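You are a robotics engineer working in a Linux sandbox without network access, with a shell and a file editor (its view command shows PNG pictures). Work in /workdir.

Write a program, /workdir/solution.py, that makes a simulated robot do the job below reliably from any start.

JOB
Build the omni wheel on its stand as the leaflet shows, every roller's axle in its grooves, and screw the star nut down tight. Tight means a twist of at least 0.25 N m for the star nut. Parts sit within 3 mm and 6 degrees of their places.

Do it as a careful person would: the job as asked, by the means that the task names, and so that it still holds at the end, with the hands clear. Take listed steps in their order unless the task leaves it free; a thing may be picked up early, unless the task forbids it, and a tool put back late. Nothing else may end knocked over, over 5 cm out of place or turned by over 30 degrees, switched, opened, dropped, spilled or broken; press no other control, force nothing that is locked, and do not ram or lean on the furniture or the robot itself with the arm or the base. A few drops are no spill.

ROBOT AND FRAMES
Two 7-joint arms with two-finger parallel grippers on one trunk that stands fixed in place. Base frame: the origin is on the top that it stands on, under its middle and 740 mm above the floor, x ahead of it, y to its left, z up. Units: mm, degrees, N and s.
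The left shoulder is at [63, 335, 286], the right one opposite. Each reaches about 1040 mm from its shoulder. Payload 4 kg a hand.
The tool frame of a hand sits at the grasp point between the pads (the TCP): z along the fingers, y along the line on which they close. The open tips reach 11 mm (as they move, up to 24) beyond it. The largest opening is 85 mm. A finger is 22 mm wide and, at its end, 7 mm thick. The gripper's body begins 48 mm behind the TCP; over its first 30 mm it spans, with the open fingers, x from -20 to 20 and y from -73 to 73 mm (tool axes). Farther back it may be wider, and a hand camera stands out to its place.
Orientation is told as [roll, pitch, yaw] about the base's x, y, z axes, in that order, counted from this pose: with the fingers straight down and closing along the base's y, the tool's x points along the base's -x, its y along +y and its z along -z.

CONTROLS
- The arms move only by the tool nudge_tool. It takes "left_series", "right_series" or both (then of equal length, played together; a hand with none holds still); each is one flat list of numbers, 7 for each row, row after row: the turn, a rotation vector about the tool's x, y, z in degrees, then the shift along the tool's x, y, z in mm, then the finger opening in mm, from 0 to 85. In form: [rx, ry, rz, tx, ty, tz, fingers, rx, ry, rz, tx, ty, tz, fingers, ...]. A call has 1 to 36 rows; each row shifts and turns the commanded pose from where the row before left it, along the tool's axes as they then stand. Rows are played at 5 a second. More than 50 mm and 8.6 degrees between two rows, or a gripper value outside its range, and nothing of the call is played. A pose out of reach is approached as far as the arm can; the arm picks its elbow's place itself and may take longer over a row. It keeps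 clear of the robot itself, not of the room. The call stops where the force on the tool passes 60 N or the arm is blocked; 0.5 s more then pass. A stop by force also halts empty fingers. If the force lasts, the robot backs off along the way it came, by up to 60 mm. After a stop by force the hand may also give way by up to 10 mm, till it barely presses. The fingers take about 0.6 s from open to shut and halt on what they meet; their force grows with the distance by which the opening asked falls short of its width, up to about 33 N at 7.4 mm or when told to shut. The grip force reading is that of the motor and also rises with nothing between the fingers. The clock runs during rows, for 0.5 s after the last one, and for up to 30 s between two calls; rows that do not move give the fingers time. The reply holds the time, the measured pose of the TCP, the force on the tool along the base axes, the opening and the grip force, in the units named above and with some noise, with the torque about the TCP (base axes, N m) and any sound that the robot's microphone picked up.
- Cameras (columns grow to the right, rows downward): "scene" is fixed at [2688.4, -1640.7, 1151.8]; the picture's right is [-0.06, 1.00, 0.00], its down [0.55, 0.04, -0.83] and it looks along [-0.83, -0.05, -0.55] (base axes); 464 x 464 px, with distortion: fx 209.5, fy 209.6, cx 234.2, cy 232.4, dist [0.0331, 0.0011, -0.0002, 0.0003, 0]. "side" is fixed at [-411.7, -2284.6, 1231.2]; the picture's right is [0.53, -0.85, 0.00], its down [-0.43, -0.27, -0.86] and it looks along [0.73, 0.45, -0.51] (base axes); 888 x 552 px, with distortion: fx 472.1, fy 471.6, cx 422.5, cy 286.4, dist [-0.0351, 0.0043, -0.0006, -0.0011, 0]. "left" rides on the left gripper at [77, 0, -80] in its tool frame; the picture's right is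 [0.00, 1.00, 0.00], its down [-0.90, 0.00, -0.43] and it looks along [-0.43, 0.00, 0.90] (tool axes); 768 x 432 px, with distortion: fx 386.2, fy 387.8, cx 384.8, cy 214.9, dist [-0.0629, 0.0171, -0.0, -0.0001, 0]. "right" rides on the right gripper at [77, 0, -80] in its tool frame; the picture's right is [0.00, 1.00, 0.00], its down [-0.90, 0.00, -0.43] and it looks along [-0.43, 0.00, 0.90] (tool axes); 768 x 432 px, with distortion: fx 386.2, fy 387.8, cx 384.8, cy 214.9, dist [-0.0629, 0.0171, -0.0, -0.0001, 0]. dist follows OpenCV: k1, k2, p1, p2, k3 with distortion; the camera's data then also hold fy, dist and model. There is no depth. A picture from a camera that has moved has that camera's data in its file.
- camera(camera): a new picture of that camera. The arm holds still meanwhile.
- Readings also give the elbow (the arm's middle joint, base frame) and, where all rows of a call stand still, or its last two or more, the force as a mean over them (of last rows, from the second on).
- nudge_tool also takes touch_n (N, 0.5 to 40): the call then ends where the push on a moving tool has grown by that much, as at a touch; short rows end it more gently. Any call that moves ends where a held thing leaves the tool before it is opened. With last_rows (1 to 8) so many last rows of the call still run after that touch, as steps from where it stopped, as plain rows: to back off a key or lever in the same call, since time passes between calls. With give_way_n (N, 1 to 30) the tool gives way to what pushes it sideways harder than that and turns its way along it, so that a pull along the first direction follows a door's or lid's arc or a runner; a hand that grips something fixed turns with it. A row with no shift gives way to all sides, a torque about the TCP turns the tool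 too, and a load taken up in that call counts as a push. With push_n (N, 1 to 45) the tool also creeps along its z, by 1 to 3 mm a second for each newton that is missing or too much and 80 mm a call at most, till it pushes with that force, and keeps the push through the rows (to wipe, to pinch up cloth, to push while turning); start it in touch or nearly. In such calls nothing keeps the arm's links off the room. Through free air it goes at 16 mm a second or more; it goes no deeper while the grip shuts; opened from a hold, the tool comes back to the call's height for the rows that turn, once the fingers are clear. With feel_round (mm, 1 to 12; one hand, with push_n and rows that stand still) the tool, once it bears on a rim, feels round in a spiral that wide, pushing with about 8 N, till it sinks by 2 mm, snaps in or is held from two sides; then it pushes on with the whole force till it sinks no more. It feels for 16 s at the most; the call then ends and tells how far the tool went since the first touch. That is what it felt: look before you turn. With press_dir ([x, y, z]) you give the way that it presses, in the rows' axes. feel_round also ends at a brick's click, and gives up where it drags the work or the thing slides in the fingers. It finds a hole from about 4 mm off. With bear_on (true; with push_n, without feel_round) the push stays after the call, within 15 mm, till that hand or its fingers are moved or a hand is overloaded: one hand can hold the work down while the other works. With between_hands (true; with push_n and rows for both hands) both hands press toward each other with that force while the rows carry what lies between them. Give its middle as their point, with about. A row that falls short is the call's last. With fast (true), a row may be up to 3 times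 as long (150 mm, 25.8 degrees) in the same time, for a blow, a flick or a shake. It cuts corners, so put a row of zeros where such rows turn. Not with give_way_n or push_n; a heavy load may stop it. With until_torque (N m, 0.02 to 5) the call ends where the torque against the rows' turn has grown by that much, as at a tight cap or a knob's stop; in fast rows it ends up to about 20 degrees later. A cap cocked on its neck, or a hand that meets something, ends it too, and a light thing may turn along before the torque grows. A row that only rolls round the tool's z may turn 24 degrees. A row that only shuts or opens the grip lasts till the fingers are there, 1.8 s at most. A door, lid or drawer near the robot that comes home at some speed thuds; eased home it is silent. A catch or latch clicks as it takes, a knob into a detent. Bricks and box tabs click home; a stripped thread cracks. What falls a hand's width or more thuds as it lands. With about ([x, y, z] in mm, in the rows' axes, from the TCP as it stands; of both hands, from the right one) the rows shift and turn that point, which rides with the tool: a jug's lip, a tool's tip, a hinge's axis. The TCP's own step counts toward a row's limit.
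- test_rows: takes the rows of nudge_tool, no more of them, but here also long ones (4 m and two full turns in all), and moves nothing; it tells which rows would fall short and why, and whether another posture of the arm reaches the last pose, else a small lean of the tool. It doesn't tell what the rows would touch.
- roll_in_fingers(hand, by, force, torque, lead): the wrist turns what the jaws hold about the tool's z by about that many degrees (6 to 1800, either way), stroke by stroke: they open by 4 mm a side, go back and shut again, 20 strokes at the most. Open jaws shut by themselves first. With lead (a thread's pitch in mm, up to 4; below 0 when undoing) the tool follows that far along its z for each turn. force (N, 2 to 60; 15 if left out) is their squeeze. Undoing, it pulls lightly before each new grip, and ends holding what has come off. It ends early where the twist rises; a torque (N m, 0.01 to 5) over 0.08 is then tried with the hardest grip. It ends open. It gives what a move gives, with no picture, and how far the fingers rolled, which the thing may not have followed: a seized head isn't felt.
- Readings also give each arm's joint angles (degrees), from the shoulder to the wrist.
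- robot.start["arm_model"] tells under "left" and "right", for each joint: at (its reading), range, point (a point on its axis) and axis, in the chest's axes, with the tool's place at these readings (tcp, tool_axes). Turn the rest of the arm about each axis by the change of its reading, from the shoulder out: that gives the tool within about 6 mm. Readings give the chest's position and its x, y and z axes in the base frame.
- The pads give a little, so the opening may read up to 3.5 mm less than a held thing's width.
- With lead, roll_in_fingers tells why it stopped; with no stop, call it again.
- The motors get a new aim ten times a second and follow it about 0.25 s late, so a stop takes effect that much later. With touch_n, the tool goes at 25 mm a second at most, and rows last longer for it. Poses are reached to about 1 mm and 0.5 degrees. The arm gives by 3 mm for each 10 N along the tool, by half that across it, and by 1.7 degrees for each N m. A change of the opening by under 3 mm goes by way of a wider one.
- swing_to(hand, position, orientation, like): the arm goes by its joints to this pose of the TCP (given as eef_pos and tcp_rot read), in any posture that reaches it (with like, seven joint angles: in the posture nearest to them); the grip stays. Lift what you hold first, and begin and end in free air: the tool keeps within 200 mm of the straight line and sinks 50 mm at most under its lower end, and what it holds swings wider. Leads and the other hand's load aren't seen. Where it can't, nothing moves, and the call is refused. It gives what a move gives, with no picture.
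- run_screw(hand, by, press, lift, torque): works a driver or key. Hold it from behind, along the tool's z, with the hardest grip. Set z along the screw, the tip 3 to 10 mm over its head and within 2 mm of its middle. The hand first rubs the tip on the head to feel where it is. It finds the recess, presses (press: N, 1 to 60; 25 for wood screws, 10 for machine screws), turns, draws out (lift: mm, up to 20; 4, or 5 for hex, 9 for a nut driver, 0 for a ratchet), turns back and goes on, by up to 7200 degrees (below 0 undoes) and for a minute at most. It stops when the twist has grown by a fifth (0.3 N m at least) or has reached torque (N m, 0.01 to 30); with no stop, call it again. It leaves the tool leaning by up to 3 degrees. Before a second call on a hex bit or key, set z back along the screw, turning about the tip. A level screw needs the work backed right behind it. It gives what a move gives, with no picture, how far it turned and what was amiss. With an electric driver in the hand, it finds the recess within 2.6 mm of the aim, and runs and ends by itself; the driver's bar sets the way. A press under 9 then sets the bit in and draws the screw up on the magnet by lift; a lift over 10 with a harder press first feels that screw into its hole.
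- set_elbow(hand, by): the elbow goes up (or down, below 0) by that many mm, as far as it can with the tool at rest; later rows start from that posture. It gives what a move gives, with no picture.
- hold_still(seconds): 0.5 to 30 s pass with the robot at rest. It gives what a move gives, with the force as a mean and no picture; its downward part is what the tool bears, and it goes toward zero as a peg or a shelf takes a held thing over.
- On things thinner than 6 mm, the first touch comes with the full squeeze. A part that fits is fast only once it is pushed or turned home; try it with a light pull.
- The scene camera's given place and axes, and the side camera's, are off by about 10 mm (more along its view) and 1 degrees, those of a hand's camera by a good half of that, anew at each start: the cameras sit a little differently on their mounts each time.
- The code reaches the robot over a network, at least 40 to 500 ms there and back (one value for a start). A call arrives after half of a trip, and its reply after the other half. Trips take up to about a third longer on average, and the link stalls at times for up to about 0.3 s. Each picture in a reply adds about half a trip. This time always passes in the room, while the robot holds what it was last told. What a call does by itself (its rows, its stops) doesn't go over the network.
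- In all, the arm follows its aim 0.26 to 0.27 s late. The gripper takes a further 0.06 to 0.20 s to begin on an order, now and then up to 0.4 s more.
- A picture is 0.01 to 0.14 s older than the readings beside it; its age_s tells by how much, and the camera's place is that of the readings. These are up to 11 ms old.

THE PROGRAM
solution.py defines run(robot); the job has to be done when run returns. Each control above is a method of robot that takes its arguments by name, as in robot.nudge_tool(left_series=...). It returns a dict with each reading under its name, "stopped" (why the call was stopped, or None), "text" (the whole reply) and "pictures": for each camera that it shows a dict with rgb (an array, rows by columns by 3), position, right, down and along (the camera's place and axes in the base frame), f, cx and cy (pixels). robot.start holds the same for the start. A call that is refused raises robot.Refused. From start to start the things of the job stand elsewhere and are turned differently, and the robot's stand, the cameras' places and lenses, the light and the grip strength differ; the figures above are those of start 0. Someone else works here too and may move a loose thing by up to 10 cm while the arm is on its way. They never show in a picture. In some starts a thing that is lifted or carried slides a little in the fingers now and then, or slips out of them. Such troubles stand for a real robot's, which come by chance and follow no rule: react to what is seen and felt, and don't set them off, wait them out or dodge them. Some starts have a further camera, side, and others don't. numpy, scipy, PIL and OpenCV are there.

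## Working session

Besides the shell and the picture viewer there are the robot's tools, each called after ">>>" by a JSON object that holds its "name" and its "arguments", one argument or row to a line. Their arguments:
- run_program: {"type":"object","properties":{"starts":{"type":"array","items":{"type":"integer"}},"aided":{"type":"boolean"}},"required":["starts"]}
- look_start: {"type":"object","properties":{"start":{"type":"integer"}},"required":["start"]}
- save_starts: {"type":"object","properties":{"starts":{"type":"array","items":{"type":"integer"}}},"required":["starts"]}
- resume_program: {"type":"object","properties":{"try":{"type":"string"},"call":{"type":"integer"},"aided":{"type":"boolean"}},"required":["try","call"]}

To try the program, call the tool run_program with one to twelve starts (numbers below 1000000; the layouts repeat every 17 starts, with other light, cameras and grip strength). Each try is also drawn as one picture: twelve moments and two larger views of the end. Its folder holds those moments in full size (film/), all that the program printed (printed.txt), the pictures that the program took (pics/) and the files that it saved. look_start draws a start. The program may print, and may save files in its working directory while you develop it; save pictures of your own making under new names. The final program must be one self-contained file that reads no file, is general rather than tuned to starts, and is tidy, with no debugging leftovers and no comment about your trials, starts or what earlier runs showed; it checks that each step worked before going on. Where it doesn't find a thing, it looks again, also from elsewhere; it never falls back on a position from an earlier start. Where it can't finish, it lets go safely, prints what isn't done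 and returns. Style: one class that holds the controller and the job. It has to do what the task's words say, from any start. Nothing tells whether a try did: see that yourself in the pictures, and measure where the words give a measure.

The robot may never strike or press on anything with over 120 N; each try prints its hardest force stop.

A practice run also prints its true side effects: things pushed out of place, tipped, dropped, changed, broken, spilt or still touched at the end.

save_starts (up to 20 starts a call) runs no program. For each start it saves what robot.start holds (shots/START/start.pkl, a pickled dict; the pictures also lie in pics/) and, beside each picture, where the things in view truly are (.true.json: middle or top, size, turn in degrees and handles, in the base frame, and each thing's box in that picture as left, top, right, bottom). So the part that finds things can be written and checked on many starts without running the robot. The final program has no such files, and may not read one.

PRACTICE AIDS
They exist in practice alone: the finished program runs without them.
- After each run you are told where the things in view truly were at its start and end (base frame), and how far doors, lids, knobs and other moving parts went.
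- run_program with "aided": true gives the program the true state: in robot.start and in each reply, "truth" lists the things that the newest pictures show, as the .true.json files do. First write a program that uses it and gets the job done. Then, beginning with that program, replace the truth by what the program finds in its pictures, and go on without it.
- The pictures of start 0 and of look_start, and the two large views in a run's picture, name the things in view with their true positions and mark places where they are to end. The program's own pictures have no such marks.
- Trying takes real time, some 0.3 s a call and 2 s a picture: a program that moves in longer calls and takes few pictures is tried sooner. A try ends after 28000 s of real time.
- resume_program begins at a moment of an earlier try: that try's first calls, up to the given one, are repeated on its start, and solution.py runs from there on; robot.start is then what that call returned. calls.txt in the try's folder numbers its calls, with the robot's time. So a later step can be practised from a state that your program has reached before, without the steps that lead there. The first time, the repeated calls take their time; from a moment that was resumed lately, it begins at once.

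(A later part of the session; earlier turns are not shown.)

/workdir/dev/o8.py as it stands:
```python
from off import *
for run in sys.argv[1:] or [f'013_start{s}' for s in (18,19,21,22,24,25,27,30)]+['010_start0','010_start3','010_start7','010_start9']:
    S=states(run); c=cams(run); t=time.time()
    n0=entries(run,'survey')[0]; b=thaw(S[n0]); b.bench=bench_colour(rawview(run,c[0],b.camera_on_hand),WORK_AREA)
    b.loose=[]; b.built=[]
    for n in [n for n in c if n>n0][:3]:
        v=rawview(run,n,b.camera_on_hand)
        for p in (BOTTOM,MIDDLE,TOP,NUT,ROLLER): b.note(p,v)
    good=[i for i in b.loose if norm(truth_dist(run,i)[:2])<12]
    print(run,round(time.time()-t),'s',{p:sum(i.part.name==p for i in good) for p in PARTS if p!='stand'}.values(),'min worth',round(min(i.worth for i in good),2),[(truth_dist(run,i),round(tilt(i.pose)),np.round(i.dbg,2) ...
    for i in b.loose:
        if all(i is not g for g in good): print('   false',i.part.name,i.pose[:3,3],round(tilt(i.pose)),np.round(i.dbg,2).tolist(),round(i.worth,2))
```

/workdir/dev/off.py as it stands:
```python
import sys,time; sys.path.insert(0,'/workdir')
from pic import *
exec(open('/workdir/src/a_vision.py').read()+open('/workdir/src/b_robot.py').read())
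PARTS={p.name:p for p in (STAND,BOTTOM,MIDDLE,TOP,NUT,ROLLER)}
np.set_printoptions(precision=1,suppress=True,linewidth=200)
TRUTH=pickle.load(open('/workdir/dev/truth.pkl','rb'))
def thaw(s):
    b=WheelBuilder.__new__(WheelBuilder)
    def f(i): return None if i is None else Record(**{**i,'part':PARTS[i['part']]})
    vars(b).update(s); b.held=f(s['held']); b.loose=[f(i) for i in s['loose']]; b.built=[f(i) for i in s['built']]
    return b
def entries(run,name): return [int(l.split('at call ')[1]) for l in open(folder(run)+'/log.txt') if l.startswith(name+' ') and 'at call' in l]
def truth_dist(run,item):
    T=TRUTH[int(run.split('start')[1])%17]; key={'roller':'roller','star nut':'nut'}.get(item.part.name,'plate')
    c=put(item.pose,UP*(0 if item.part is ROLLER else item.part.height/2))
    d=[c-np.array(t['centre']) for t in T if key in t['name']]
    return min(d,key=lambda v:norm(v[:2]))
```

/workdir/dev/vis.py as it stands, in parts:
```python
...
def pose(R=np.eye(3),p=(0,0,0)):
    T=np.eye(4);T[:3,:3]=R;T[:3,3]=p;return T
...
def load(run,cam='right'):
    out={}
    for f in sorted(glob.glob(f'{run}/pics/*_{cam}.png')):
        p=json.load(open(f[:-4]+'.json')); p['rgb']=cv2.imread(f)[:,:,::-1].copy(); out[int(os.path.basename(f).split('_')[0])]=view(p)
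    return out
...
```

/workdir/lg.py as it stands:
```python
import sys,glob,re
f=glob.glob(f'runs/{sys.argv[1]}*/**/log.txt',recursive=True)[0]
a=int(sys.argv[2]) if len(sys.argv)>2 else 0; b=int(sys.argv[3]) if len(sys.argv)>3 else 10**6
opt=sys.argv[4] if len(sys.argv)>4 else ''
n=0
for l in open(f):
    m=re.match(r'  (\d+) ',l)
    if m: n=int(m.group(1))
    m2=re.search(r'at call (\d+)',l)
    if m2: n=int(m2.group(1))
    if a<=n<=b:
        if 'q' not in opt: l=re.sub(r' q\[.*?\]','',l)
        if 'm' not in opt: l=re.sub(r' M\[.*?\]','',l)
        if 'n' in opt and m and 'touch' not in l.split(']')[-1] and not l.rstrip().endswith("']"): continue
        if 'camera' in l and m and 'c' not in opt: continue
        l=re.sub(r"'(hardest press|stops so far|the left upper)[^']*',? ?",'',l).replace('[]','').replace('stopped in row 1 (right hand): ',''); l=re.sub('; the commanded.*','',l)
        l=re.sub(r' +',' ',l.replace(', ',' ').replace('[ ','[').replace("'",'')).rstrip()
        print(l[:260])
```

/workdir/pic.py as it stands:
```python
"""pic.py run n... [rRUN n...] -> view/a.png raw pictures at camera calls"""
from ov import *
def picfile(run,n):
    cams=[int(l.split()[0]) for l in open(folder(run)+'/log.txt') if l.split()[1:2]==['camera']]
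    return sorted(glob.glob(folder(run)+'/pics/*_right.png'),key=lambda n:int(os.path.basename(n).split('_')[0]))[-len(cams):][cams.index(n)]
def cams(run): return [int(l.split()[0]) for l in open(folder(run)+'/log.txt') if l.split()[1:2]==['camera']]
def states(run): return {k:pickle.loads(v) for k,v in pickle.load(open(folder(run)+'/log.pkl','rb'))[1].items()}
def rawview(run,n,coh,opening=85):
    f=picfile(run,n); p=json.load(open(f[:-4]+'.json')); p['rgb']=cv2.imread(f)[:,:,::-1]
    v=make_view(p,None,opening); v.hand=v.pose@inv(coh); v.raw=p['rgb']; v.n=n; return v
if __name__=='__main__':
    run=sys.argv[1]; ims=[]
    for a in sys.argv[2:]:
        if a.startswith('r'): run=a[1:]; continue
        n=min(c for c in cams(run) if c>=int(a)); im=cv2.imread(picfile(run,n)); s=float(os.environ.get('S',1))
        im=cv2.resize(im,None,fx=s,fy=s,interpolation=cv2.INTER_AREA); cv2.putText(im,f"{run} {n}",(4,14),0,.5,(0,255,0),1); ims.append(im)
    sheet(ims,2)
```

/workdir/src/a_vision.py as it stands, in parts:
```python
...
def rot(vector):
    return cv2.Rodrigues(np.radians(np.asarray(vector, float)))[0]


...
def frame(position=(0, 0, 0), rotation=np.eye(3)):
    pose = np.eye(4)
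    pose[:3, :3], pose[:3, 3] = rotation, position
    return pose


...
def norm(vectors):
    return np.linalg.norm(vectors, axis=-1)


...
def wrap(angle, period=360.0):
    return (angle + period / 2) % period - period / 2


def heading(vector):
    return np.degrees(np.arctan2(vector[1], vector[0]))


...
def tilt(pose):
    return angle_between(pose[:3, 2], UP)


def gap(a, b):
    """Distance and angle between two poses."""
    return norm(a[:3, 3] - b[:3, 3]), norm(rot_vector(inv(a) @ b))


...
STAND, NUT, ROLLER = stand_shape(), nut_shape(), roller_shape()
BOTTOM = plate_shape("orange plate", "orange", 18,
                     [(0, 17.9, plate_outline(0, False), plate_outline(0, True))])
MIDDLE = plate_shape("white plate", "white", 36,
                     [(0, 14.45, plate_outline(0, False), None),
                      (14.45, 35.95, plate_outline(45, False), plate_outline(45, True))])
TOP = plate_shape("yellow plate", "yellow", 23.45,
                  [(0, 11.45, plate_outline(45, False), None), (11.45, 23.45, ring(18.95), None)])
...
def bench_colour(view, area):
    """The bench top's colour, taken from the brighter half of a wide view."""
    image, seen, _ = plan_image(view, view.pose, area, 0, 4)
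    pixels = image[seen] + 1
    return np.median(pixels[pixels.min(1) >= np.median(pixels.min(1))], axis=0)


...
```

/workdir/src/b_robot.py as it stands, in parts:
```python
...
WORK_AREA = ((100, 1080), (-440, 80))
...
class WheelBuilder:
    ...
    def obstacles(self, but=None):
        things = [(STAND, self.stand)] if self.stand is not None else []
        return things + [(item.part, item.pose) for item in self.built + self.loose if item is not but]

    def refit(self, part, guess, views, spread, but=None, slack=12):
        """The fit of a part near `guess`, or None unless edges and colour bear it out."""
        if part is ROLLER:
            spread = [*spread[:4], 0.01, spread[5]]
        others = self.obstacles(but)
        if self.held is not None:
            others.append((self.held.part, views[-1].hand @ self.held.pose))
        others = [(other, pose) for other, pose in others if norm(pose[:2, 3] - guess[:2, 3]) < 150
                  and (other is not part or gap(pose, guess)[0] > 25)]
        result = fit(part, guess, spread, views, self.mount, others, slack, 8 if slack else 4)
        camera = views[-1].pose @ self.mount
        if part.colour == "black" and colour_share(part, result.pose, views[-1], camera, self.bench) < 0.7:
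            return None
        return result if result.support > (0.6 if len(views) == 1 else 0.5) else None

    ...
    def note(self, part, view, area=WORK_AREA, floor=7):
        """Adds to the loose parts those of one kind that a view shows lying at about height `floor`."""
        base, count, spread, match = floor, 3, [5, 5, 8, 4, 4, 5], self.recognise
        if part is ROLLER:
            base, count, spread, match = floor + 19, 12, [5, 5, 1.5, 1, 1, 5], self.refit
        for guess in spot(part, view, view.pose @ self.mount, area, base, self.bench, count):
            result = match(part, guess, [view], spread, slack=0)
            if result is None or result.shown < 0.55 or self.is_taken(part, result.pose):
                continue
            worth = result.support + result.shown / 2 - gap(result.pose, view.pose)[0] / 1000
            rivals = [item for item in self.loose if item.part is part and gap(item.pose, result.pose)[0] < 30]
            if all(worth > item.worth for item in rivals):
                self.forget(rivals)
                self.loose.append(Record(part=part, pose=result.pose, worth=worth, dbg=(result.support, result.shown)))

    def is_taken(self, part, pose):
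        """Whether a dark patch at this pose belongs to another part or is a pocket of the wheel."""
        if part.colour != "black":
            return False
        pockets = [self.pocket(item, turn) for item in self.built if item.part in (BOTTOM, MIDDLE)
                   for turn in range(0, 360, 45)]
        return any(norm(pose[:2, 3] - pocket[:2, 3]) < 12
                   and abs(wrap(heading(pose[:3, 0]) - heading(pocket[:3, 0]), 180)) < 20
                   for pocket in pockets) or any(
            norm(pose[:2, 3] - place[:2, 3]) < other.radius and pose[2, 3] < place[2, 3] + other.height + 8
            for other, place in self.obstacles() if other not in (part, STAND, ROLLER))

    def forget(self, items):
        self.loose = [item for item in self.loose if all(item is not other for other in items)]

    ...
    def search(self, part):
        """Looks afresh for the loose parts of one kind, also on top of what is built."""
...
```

View /workdir/view/a.png

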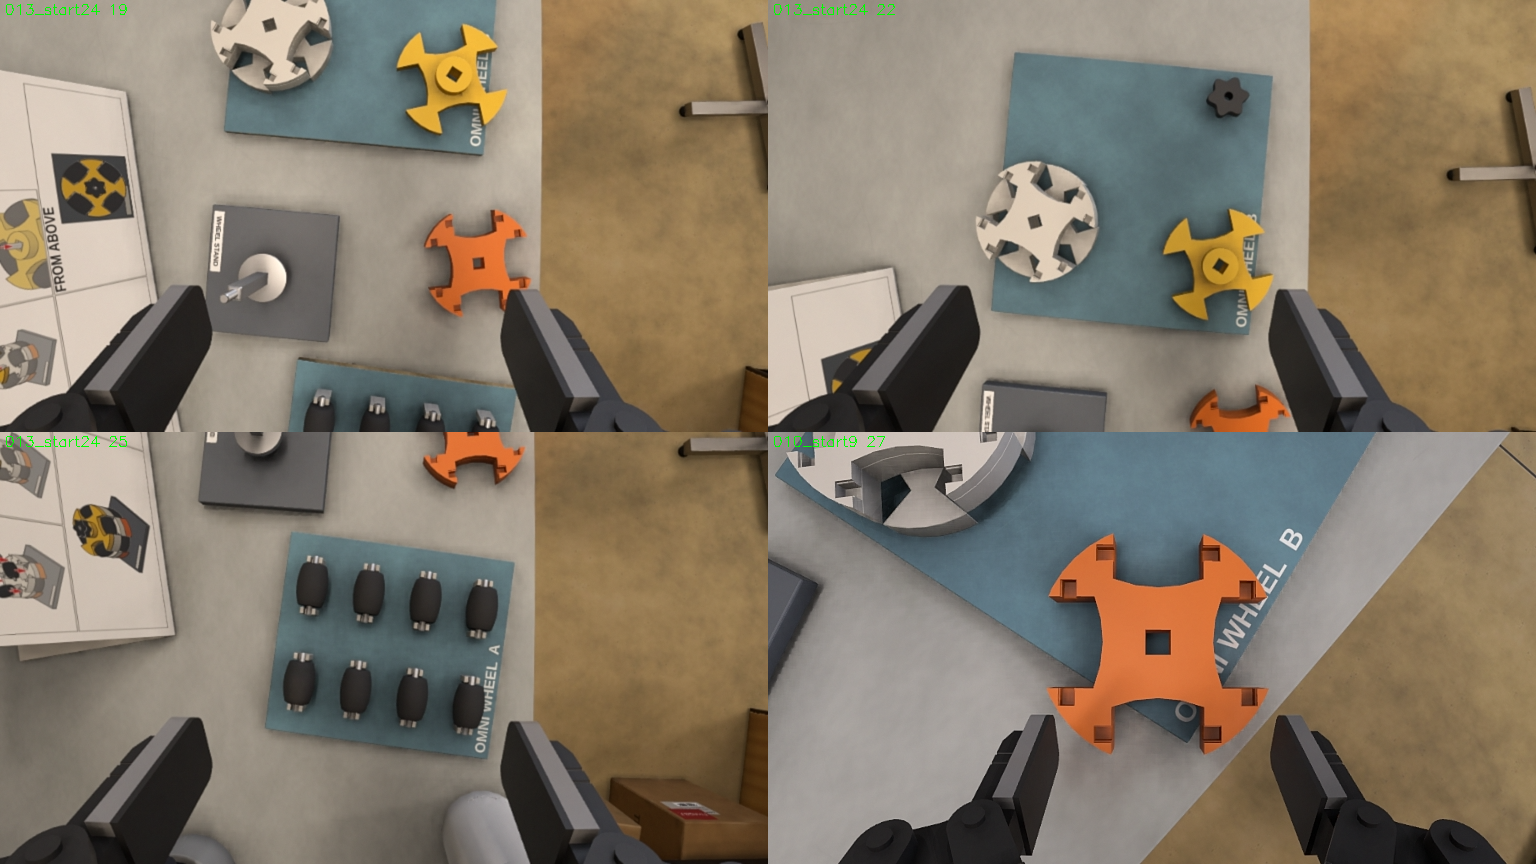

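```bash
cd /workdir && python3 - <<'E'
s=open('src/b_robot.py').read()
s=s.replace('''                  and (other is not part or gap(pose, guess)[0] > 25)]''','''                  and (other.colour != part.colour or gap(pose, guess)[0] > 25)]''')
s=s.replace('''            rivals = [item for item in self.loose if item.part is part and gap(item.pose, result.pose)[0] < 30]
''','''            rivals = [item for item in self.loose
                      if item.part.colour == part.colour and gap(item.pose, result.pose)[0] < 30]
''')
s=s.replace("result.shown < 0.55","result.shown < 0.6")
a=s.index('    def is_taken'); b=s.index('    def forget')
s=s[:a]+'''    def is_shadow(self, pose):
        """Whether a dark patch at this pose lies within a plate or is a pocket of the wheel."""
        pockets = [self.pocket(item, turn) for item in self.built if item.part in (BOTTOM, MIDDLE)
                   for turn in range(0, 360, 45)]
        in_pocket = any(norm(pose[:2, 3] - pocket[:2, 3]) < 12
                        and abs(wrap(heading(pose[:3, 0]) - heading(pocket[:3, 0]), 180)) < 20
                        for pocket in pockets)
        return in_pocket or any(
            norm(pose[:2, 3] - place[:2, 3]) < plate.radius and pose[2, 3] < place[2, 3] + plate.height + 8
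            for plate, place in self.obstacles() if plate in (BOTTOM, MIDDLE, TOP))

'''+s[b:]
s=s.replace("or self.is_taken(part, result.pose):","or (part.colour == \"black\" and self.is_shadow(result.pose)):")
open('src/b_robot.py','w').write(s)
E
cat > dev/o9.py <<'E'
from off import *
# later surveys: all parts, state as it was
for run in sys.argv[1:]:
    S=states(run); c=cams(run)
    for n0 in entries(run,'survey')[1:]:
        b=thaw(S[n0]); b.bench=bench_colour(rawview(run,c[0],b.camera_on_hand),WORK_AREA); b.loose=[]; t=time.time()
        for n in [n for n in c if n>n0][:3]:
            v=rawview(run,n,b.camera_on_hand)
            for p in (BOTTOM,MIDDLE,TOP,NUT,ROLLER):
                if p is ROLLER or all(i.part is not p for i in b.built): b.note(p,v)
        good=[i for i in b.loose if norm(truth_dist(run,i)[:2])<12]
        print(run,n0,'built',len(b.built),'found',[sum(i.part.name==p for i in good) for p in PARTS if p!='stand'],'min worth',round(min([i.worth for i in good],default=0),2))
        for i in b.loose:
            if all(i is not g for g in good): print('   false',i.part.name,i.pose[:3,3],round(tilt(i.pose)),np.round(i.dbg,2).tolist(),round(i.worth,2))
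E
cd dev && (python3 o8.py 013_start24 010_start9 > /tmp/a.txt & python3 o9.py 013_start18 013_start27 013_start21 > /tmp/b.txt; wait; cat /tmp/a.txt /tmp/b.txt)
```

```text
013_start24 26 s dict_values([1, 1, 1, 1, 8]) min worth 0.79 [(array([-1.6, -0.1, -1.1]), 3, [0.93, 0.99], np.float64(0.97))]
010_start9 22 s dict_values([1, 1, 1, 1, 7]) min worth 0.85 [(array([0. , 1.9, 0.8]), 12, [0.97, 0.98], np.float64(0.98))]
013_start18 330 built 11 found [0, 0, 0, 1, 0] min worth 0.92
   false roller [561.2 -49.3  26.5] 0 [0.61, 0.66] 0.46
013_start18 345 built 11 found [0, 0, 0, 1, 0] min worth 0.94
013_start18 360 built 11 found [0, 0, 0, 1, 0] min worth 0.66
013_start27 345 built 10 found [0, 0, 1, 1, 0] min worth 0.94
   false roller [ 592.9 -240.    25.2] 0 [0.63, 0.94] 0.65
   false roller [ 567.1 -222.5   26. ] 0 [0.67, 0.65] 0.54
013_start27 385 built 11 found [0, 0, 0, 1, 0] min worth 1.01
   false roller [ 500.  -203.4   26.3] 0 [0.6, 0.67] 0.52
   false roller [ 592.6 -240.5   24.6] 0 [0.62, 0.94] 0.64
   false roller [ 461.9 -322.2   26.4] 0 [0.76, 0.66] 0.62
013_start27 406 built 11 found [0, 0, 0, 1, 0] min worth 0.97
013_start27 416 built 11 found [0, 0, 0, 1, 0] min worth 0.97
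013_start21 295 built 9 found [0, 0, 1, 1, 1] min worth 0.92
   false roller [ 419.5 -164.1   25.6] 0 [0.61, 0.97] 0.65
013_start21 390 built 9 found [0, 0, 1, 1, 0] min worth 0.92
   false roller [232.5  28.   22.9] 1 [0.82, 0.97] 0.83
```

```bash
cd /workdir && python3 - <<'E'
import glob,pickle,sys
sys.path.insert(0,'src')
from a_vision import *
np.set_printoptions(precision=0,suppress=True)
for f in sorted(glob.glob('runs/01[03]*/log.pkl')):
    L=pickle.load(open(f,'rb'))[0]
    out=[]
    for e in L:
        if e['a'][:1]==(20,):
            d=gap(e['guess'],e['pose'])
            if e['support']<0.6 or d[0]>12: out.append(f"{e['n']}:{e['part'][:6]} {e['guess'][:2,3]} d{d[0]:.0f} s{e['support']:.2f}")
    print(f.split('/')[1],out)
E
grep -il "someone\|moved" runs/*/printed.txt runs/*/calls.txt runs/*/log.txt | head
```

```text
010_start0 ['182:white  [ 703. -122.] d4 s0.13']
010_start3 []
010_start7 []
010_start9 []
013_start18 ['345:star n [704. -28.] d4 s0.32', '360:star n [703. -31.] d7 s0.38', '375:star n [704. -25.] d6 s0.40']
013_start19 []
013_start21 ['210:roller [209. -93.] d2 s0.59', '310:roller [ 420. -164.] d0 s0.00', '316:roller [441. -78.] d0 s0.00', '322:roller [ 450. -214.] d15 s0.10', '328:roller [431. -65.] d7 s0.31', '334:roller [ 536. -192.] d25 s0.64', '340:roller [ 447. -191.] d21 s0.62', '346:roller [ 583. -112.] d7 s0.15', '352:roller [ 484. -225.] d6 s0.05', '358:roller [ 566. -139.] d19 s0.39', '364:roller [ 549. -180.] d7 s0.38']
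013_start22 ['113:roller [ 290. -110.] d4 s0.44', '177:roller [ 189. -126.] d2 s0.25', '183:roller [ 291. -112.] d2 s0.54', '189:roller [ 290. -110.] d0 s0.55', '251:roller [ 198. -186.] d3 s0.59', '257:roller [ 190. -127.] d1 s0.58', '292:roller [ 207. -244.] d3 s0.59', '298:roller [ 210. -244.] d1 s0.54', '304:roller [ 210. -243.] d1 s0.51', '310:roller [ 210. -243.] d1 s0.56', '316:roller [ 210. -244.] d0 s0.58', '322:roller [ 210. -244.] d1 s0.54', '328:roller [ 210. -244.] d1 s0.58', '406:roller [ 449. -292.] d0 s0.00', '412:roller [ 567. -317.] d0 s0.00', '418:roller [ 475. -189.] d21 s0.47', '424:roller [ 478. -345.] d23 s0.19', '430:roller [ 466. -297.] d17 s0.32', '436:roller [ 583. -257.] d26 s0.15', '442:roller [ 194. -123.] d3 s0.34']
013_start24 []
013_start25 ['98:roller [ 315. -253.] d1 s0.56', '104:roller [ 314. -193.] d1 s0.56', '240:roller [ 213. -254.] d1 s0.55', '273:roller [ 213. -254.] d1 s0.58', '279:roller [ 214. -254.] d1 s0.53', '285:roller [ 214. -254.] d1 s0.57', '291:roller [ 214. -254.] d1 s0.53', '297:roller [ 214. -254.] d1 s0.56', '303:roller [ 214. -254.] d0 s0.50']
013_start27 ['385:star n [ 329. -124.] d9 s0.13', '400:star n [ 438. -291.] d7 s0.12', '406:star n [ 516. -185.] d11 s0.32', '430:star n [ 508. -208.] d0 s0.00']
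013_start30 ['72:roller [ 304. -106.] d2 s0.22', '125:roller [ 312. -227.] d4 s0.36', '157:roller [ 202. -111.] d3 s0.50', '191:roller [ 204. -173.] d2 s0.56', '195:roller [ 203. -113.] d1 s0.54', '258:roller [ 205. -173.] d2 s0.56']
runs/004_start0/printed.txt
runs/006_start0/printed.txt
runs/010_start7/printed.txt
runs/010_start7/log.txt
runs/013_start22/log.txt
runs/013_start24/log.txt
```

```bash
cd /workdir && python3 lg.py 010_start0 178 190 | cut -c1-150 | grep -v nudge; python3 lg.py 013_start22 400 460 | cut -c1-130 | grep -v "nudge\|swing" | head -40; S=0.6 python3 pic.py 010_start0 182 r013_start22 442 177 r013_start30 72
```

```text
grasp -> False
 180 swing0 {hand: right position: [689.9204987991332 -132.22055806273872 225.0] orientation: [0.05856151544649042 9.979217825872439 -143.041259266458
 fit white plate [705.4 -119.4 7.6] h80.9 t3.5 d[3.2 -1.7 -2.5][3.4 0.9 -1.1] s0.13
 fit white plate [760.9 -205. 10.2] h81.4 t0.2 d[2.8 1.4 5.2][-0.1 0.2 -1.2] s0.94
 184 swing0 {hand: right position: [747.4584945145039 -214.52778859876867 225.0] orientation: [0.15782407983458105 9.940094652465493 -143.595994871153
 fit white plate [760.8 -204.9 10. ] h81.4 t0.2 d[0.1 0.1 -0.2][-0. -0. -0.] s0.96
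grasp [white plate ] at call 186
 fit roller [194.4 -123.3 28.2] h98.3 t1.3 d[-0.4 -1.4 2.2][-1.3 0. 2.3] s0.88
 fit roller [470.8 -243.9 25.8] h153.6 t0.1 d[-1.5 -0.9 -0.2][-0.1 -0. 3.6] s0.93
 fit roller [481.7 -187. 25.3] h83.7 t0.0 d[0.7 3.4 -0.7][0. 0. -0.3] s0.63
 fit roller [465.6 -218.4 26. ] h159.0 t0.0 d[0.9 -1.4 -0. ][-0. -0. -3.] s0.68
 fit roller [477.6 -282.8 26.2] h27.8 t0.1 d[0.7 -2.2 0.2][-0.1 0. 3.8] s0.88
 fit roller [448.7 -292.5 25.9] h33.8 t0.1 d[0. 0. 0.][0. 0. 0.] s0.00
 fit roller [567.2 -316.7 26.1] h111.0 t0.2 d[2.2 4.2 0.1][-0.2 -0. -3. ] s0.89
 fit roller [549.8 -320.7 26.4] h94.9 t0.3 d[0.3 -1.8 0.4][-0.3 -0. 4.9] s0.57
 fit roller [567.2 -316.7 26.1] h111.0 t0.2 d[0. 0. 0.][0. 0. 0.] s0.00
 fit roller [470.3 -191.7 6.1] h162.0 t2.0 d[ 4.2 3.6 -20.1][-1.9 -0. -0.6] s0.47
 fit roller [467.3 -329.9 26.8] h28.7 t0.8 d[1.3 -2.7 0.8][-0.8 -0. 4.7] s0.64
 fit roller [478. -344.9 26.4] h46.1 t0.3 d[2.7 3.1 0.4][-0.3 0. 4.1] s0.80
 fit roller [465.7 -296.8 26.1] h84.3 t0.5 d[-2.8 0. 0.1][0.5 -0. 0.3] s0.62
 fit roller [485.8 -336.6 6.8] h53.1 t1.3 d[11.4 0.2 -19.6][-1. 0. 6.9] s0.19
 fit roller [450.4 -265.6 26.1] h167.6 t0.2 d[-0.8 1.5 0.1][-0.2 0. -0.4] s0.56
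 fit roller [465.9 -300.8 9.4] h82.2 t1.1 d[-3.9 -0.7 -16.7][-1.6 -0. -2. ] s0.32
 fit roller [501.5 -285.7 26.9] h67.3 t0.4 d[1.7 -1. 0.9][-0.4 0. -4.7] s0.87
 fit roller [583.2 -257.4 26.9] h115.5 t0.4 d[0.8 -7.1 0.9][-0.4 -0. 1.5] s0.86
 fit roller [585.3 -259.6 53.1] h113.9 t0.7 d[-2.9 -1.2 26.1][-0.3 -0. -1.6] s0.15
 fit roller [552.8 -262.6 26.4] h166.6 t0.2 d[0.6 2.8 0.4][0.2 0. -1.4] s0.61
 fit roller [192.9 -125.4 28.2] h101.1 t2.8 d[-1.9 1.8 0.1][4.1 0. 2.8] s0.34
 fit roller [193.5 -126.6 29.3] h98.4 t0.4 d[-0.3 1.6 3.3][0.4 0. -3.6] s0.86
 fit roller [193.8 -126.7 29.4] h98.0 t1.3 d[-0.1 -0.3 0.2][-1.7 -0. -0.4] s0.69
grasp [roller ] at call 448
 fit roller [190.1 -112.7 138. ] h-82.2 t9.9 d[-0. 0.1 -0.2][-0.5 -0. 0.1] s0.90
grasp -> True
lay_roller [white plate 315] at call 457
```

View /workdir/view/a.png

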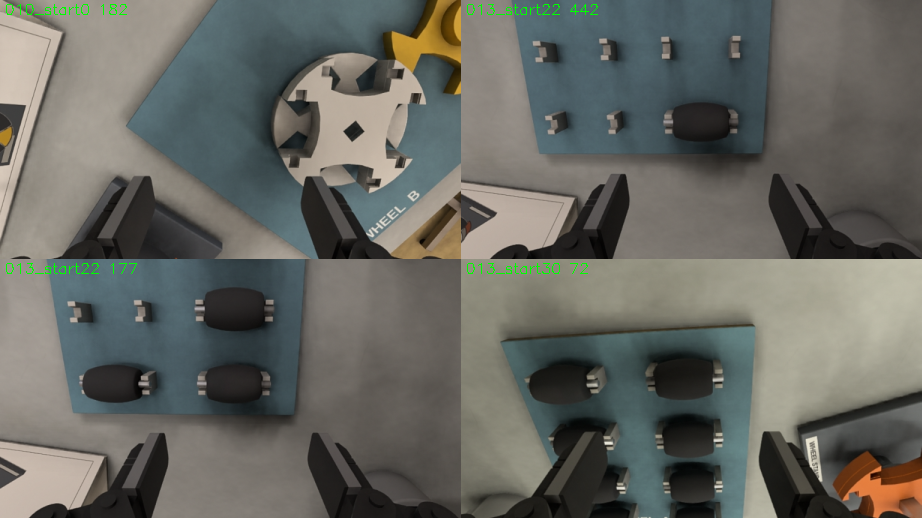

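```bash
cd /workdir && cat st.py | head -40; python3 st.py 013 | cut -c1-220 | head -50
```

```text
import sys,glob,re,ast
from pic import *
np.set_printoptions(precision=1,suppress=True)
for f in sorted(glob.glob(f'runs/{sys.argv[1]}*/log.txt')):
    lines=open(f).read().split('\n'); th=[]; to=[]; lay=[]
    idx=[i for i,l in enumerate(lines) if 'at call' in l]
    for a,b in zip(idx,idx[1:]+[len(lines)]):
        seg=lines[a+1:b]; calls=[re.search(r' t[\d.]+ (\[.*?\]) \[.*?\] F(\[.*?\])',l) for l in seg if 'nudge' in l]
        if not calls: continue
        z=[ast.literal_eval(m.group(1))[2] for m in calls]; F=max(norm(np.array(ast.literal_eval(m.group(2)))) for m in calls)
        if lines[a].startswith('thread_on'): th.append(f"{sum('camera' in l for l in seg)}x{'+fr' if any('feel_round' in l for l in seg) else ''} F{F:.0f}")
        if lines[a].startswith('touch_roller'): to.append(f"{z[-1]-(96.0 if z[-1]<115 else 132.0):.1f}")
        if lines[a].startswith('lay_roller'): lay.append(f"{len(calls)}/{F:.0f}")
    print(f.split('/')[1],'thread',th,'\n    touch',' '.join(to),'lay',' '.join(lay))
013_start18 thread ['1x F2', '1x F3', '1x F3'] 
    touch -1.1 -0.9 -0.2 -0.2 -0.3 0.0 0.1 -0.1 lay 5/1 5/2 5/1 6/2 6/1 5/2 5/1 6/2
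013_start19 thread ['2x+fr F3', '1x F5', '1x F2', '1x F1'] 
    touch -1.0 -0.6 -0.2 -0.1 -0.3 -0.2 -0.1 -0.2 lay 5/1 5/1 6/1 5/2 6/1 5/2 5/1 5/1
013_start21 thread ['1x F4', '1x F4', '1x F2', '1x F1'] 
    touch -1.2 -1.0 -0.1 -0.2 -0.4 0.1 -0.1 -6.2 0.0 lay 7/1 6/1 8/1 6/1 7/1 8/2 5/1 1/1 8/2
013_start22 thread ['1x F5', '2x F4', '1x F2', '1x F2'] 
    touch -1.1 -1.1 -0.2 0.1 -0.1 -0.2 0.1 -0.3 lay 4/2 7/2 5/2 5/2 7/2 10/5 6/3 6/1
013_start24 thread ['0x F2', '0x F2', '0x F1', '0x F2', '0x F2', '1x F4', '1x F4', '1x F5', '1x F2'] 
    touch -1.2 -0.6 -0.2 0.0 -0.1 0.0 0.0 -0.2 lay 6/2 5/2 5/1 7/2 4/1 5/1 7/1 6/1
013_start25 thread ['1x F3', '1x F3', '1x F2', '1x F2'] 
    touch -1.0 -1.0 -0.2 -0.2 0.0 -0.3 -0.2 -0.2 lay 5/2 5/1 5/2 6/1 5/2 6/1 5/1 5/2
013_start27 thread ['2x F5', '1x F3', '1x F4'] 
    touch -1.0 -0.7 -0.1 -0.1 0.1 0.0 -0.1 0.0 lay 5/2 8/1 7/6 7/2 12/2 10/1 6/2 10/1
013_start30 thread ['1x F3', '1x F4', '1x F3', '1x F2'] 
    touch -1.2 -0.6 0.0 0.4 -0.2 -0.2 -0.2 -0.3 lay 9/1 5/1 5/1 6/3 9/3 6/1 5/2 6/1
```

```bash
cd /workdir && python3 - <<'E'
import glob,re,ast,pickle,sys
sys.path.insert(0,'/workdir')
from pic import *
for f in sorted(glob.glob('runs/013*/log.txt')):
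    run=f.split('/')[1]; lines=open(f).read().split('\n'); S=states(run); out=[]; lay=[]
    idx=[i for i,l in enumerate(lines) if 'at call' in l]
    for a,b in zip(idx,idx[1:]+[len(lines)]):
        if lines[a].startswith('thread_on') and lines[b].startswith('let_go'):
            n=int(lines[b].split('at call ')[1]); st=S[n]
            l=[l for l in lines[a:b] if 'nudge' in l][-1]
            m=re.search(r' t[\d.]+ (\[.*?\]) (\[.*?\]) F(\[.*?\])',l); p=ast.literal_eval(m.group(1)); r,pi,y=ast.literal_eval(m.group(2))
            if st['held'] is None: continue
            H=frame(p,rot([0,0,y])@rot([0,pi,0])@rot([r,0,0])@np.diag([-1.,1,-1]))@st['held']['pose']
            home={'orange plate':41.8,'white plate':59.8,'yellow plate':95.8,'star nut':129}[st['held']['part']]
            out.append(f"{st['held']['part'][:3]} {H[2,3]-home:.1f}{'T' if 'stopped' in l else '-'}")
        if lines[a].startswith('lay_roller'):
            lay+= [l.split(' s')[-1] for l in lines[a:b] if 'fit' in l and 'plate' in l]
    print(run,out,' '.join(lay))
E
python3 lg.py 013_start24 40 52 q | cut -c1-250; grep "Refused" runs/013*/log.txt | cut -c1-330 | head -5
```

```text
013_start18 ['ora -0.2T', 'whi -0.1T', 'yel 0.1T'] 0.94 0.96 0.94 0.92 0.91 0.90 0.91 0.89
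013_start19 ['ora 0.3T', 'whi 0.0T', 'yel -0.2T', 'sta -2.4T'] 0.95 0.94 0.96 0.95 0.88 0.92 0.91 0.94
013_start21 ['ora -1.0T', 'whi -0.4T', 'yel -0.2T', 'sta -1.2T'] 0.98 0.93 0.92 0.94 0.92 0.91 0.95 0.91
013_start22 ['ora -1.3T', 'whi -0.2T', 'yel -0.1T', 'sta -1.6T'] 0.95 0.93 0.87 0.93 0.90 0.91 0.91 0.89
013_start24 ['ora 0.1T', 'whi -0.5T', 'yel -0.6-', 'sta -0.9T'] 0.93 0.91 0.92 0.95 0.91 0.89 0.92 0.90
013_start25 ['ora 0.4T', 'whi -0.2T', 'yel -0.1T', 'sta -2.1T'] 0.91 0.91 0.96 0.89 0.91 0.92 0.91 0.94
013_start27 ['ora 0.7T', 'whi -0.1T', 'yel 0.1-'] 0.91 0.96 0.95 0.95 0.94 0.93 0.92 0.94
013_start30 ['ora -0.1T', 'whi -0.3-', 'yel 0.1T', 'sta -1.4T'] 0.91 0.94 0.95 0.94 0.90 0.90 0.89 0.92
 40 nudge7 t117.4 [506.7 -317.5 85.4] [0.3 29.9 -83.5] F[1.1 -0.3 -1.2] w58.9 q[-18 42 -2 98 -32 56 135]
 41 nudge2 {touch_n: 4} t120.9 [504.2 -316.9 25.0] [0.1 29.9 -83.6] F[-0.1 -0.7 -0.3] w58.9 q[-19 49 -4 99 -33 49 139] stopped in row 2 (right hand): the force on the tool changed by as much as was asked
let_go [74.9 40] at call 41
 42 nudge3 t122.5 [505.1 -317.2 23.9] [0.1 29.9 -83.5] F[1.0 0.2 0.9] w75.0 q[-19 49 -4 99 -33 49 139]
 43 nudge4 t124.0 [506.6 -338.2 60.1] [0.1 29.9 -83.5] F[0.3 -0.5 0.0] w75.0 q[-21 46 -3 97 -31 55 138]
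 44 nudge4 t125.6 [507.0 -336.5 224.4] [0.2 29.8 -83.6] F[0.2 -0.2 0.0] w75.0 q[-20 31 -1 88 -27 76 126]
see_on_stand [orange plate np.float64(37.8) np.float64(44.8)] at call 44
 45 swing0 t136.1 [455.2 -83.9 225.7] [-0.1 25.2 -179.8] F[-0.3 -0.7 0.6] w75.0 q[44 15 1 112 27 38 -62]
 46 nudge4 t137.6 [456.8 -83.8 187.1] [0.3 24.7 179.8] F[-0.5 0.2 0.4] w84.8 q[45 19 3 114 30 32 -66]
 fit orange plate [490.1 -84.6 51.5] h85.2 t0.6 d[-0.6 -0.1 9.7][-0.4 0.5 -0.2] s0.09
 48 nudge4 t139.7 [495.8 -83.4 185.9] [-0.2 25.3 -179.9] F[0.2 -0.1 -0.3] w84.8 q[41 22 2 110 29 31 -61]
 fit orange plate [489.4 -85. 44.8] h86.8 t0.8 d[-1. 0.5 3. ][-0.5 0.6 1.4] s0.08
!! see_on_stand -> None (call 49)
search [orange plate] at call 49
 50 nudge1 t141.3 [496.4 -83.0 226.3] [-0.2 25.3 -179.9] F[0.5 0.4 0.2] w84.8 q[39 18 0 106 25 38 -56]
 51 swing0 t142.6 [455.8 -84.0 267.9] [-0.2 25.4 -179.8] F[-0.9 0.8 -0.1] w84.8 q[42 11 -1 107 24 45 -58]
 52 nudge4 t144.2 [456.3 -84.1 267.4] [0.3 24.7 179.9] F[-0.6 -0.1 -0.2] w84.8 q[42 12 -1 106 24 46 -58]
runs/013_start22/log.txt:!! Refused swing_to it found no way there; nothing moved {'hand': 'right', 'position': [470.05190215396834, -276.0063377440525, 225.0], 'orientation': [2.685602490354032, -0.0442542184909848, 29.630308566095565], 'like': [5.460985015924002, 19.013111288384458, 0.0, 99.38133043546812, -2.777920207838715, 
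runs/013_start24/log.txt:!! Refused swing_to it found no way there; nothing moved {'hand': 'right', 'position': [490.57589589186347, -77.94038246955306, 225.0], 'orientation': [0.025654852711344038, 29.80955877369589, 85.42803548343001], 'like': [42.99142032357884, 45.24082783076668, 0.0, 61.12406184313883, 19.698955924937923, 9
runs/013_start24/log.txt:!! Refused swing_to it found no way there; nothing moved {'hand': 'right', 'position': [490.5033595543074, -78.63847591835203, 225.0], 'orientation': [0.09589458369427006, 29.49214193588651, 85.52986393932615], 'like': [42.84346121731431, 44.97240293755767, 0.0, 61.49676457334, 19.527889724948476, 95.817
runs/013_start24/log.txt:!! Refused swing_to it found no way there; nothing moved {'hand': 'right', 'position': [490.5619490829328, -77.90307804012393, 225.0], 'orientation': [-0.031767626848298286, 29.86997675882868, 85.42472411598314], 'like': [43.034377348844664, 45.251085698933714, 0.0, 61.134493666328005, 19.764025771344617
runs/013_start24/log.txt:!! Refused swing_to it found no way there; nothing moved {'hand': 'right', 'position': [490.51017720455104, -77.75891735950454, 225.0], 'orientation': [-0.23280651500186142, 29.61410350140468, 85.43643931055819], 'like': [43.04928093550388, 44.985895738252445, 0.0, 61.532077463597076, 19.744387319393237,
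```

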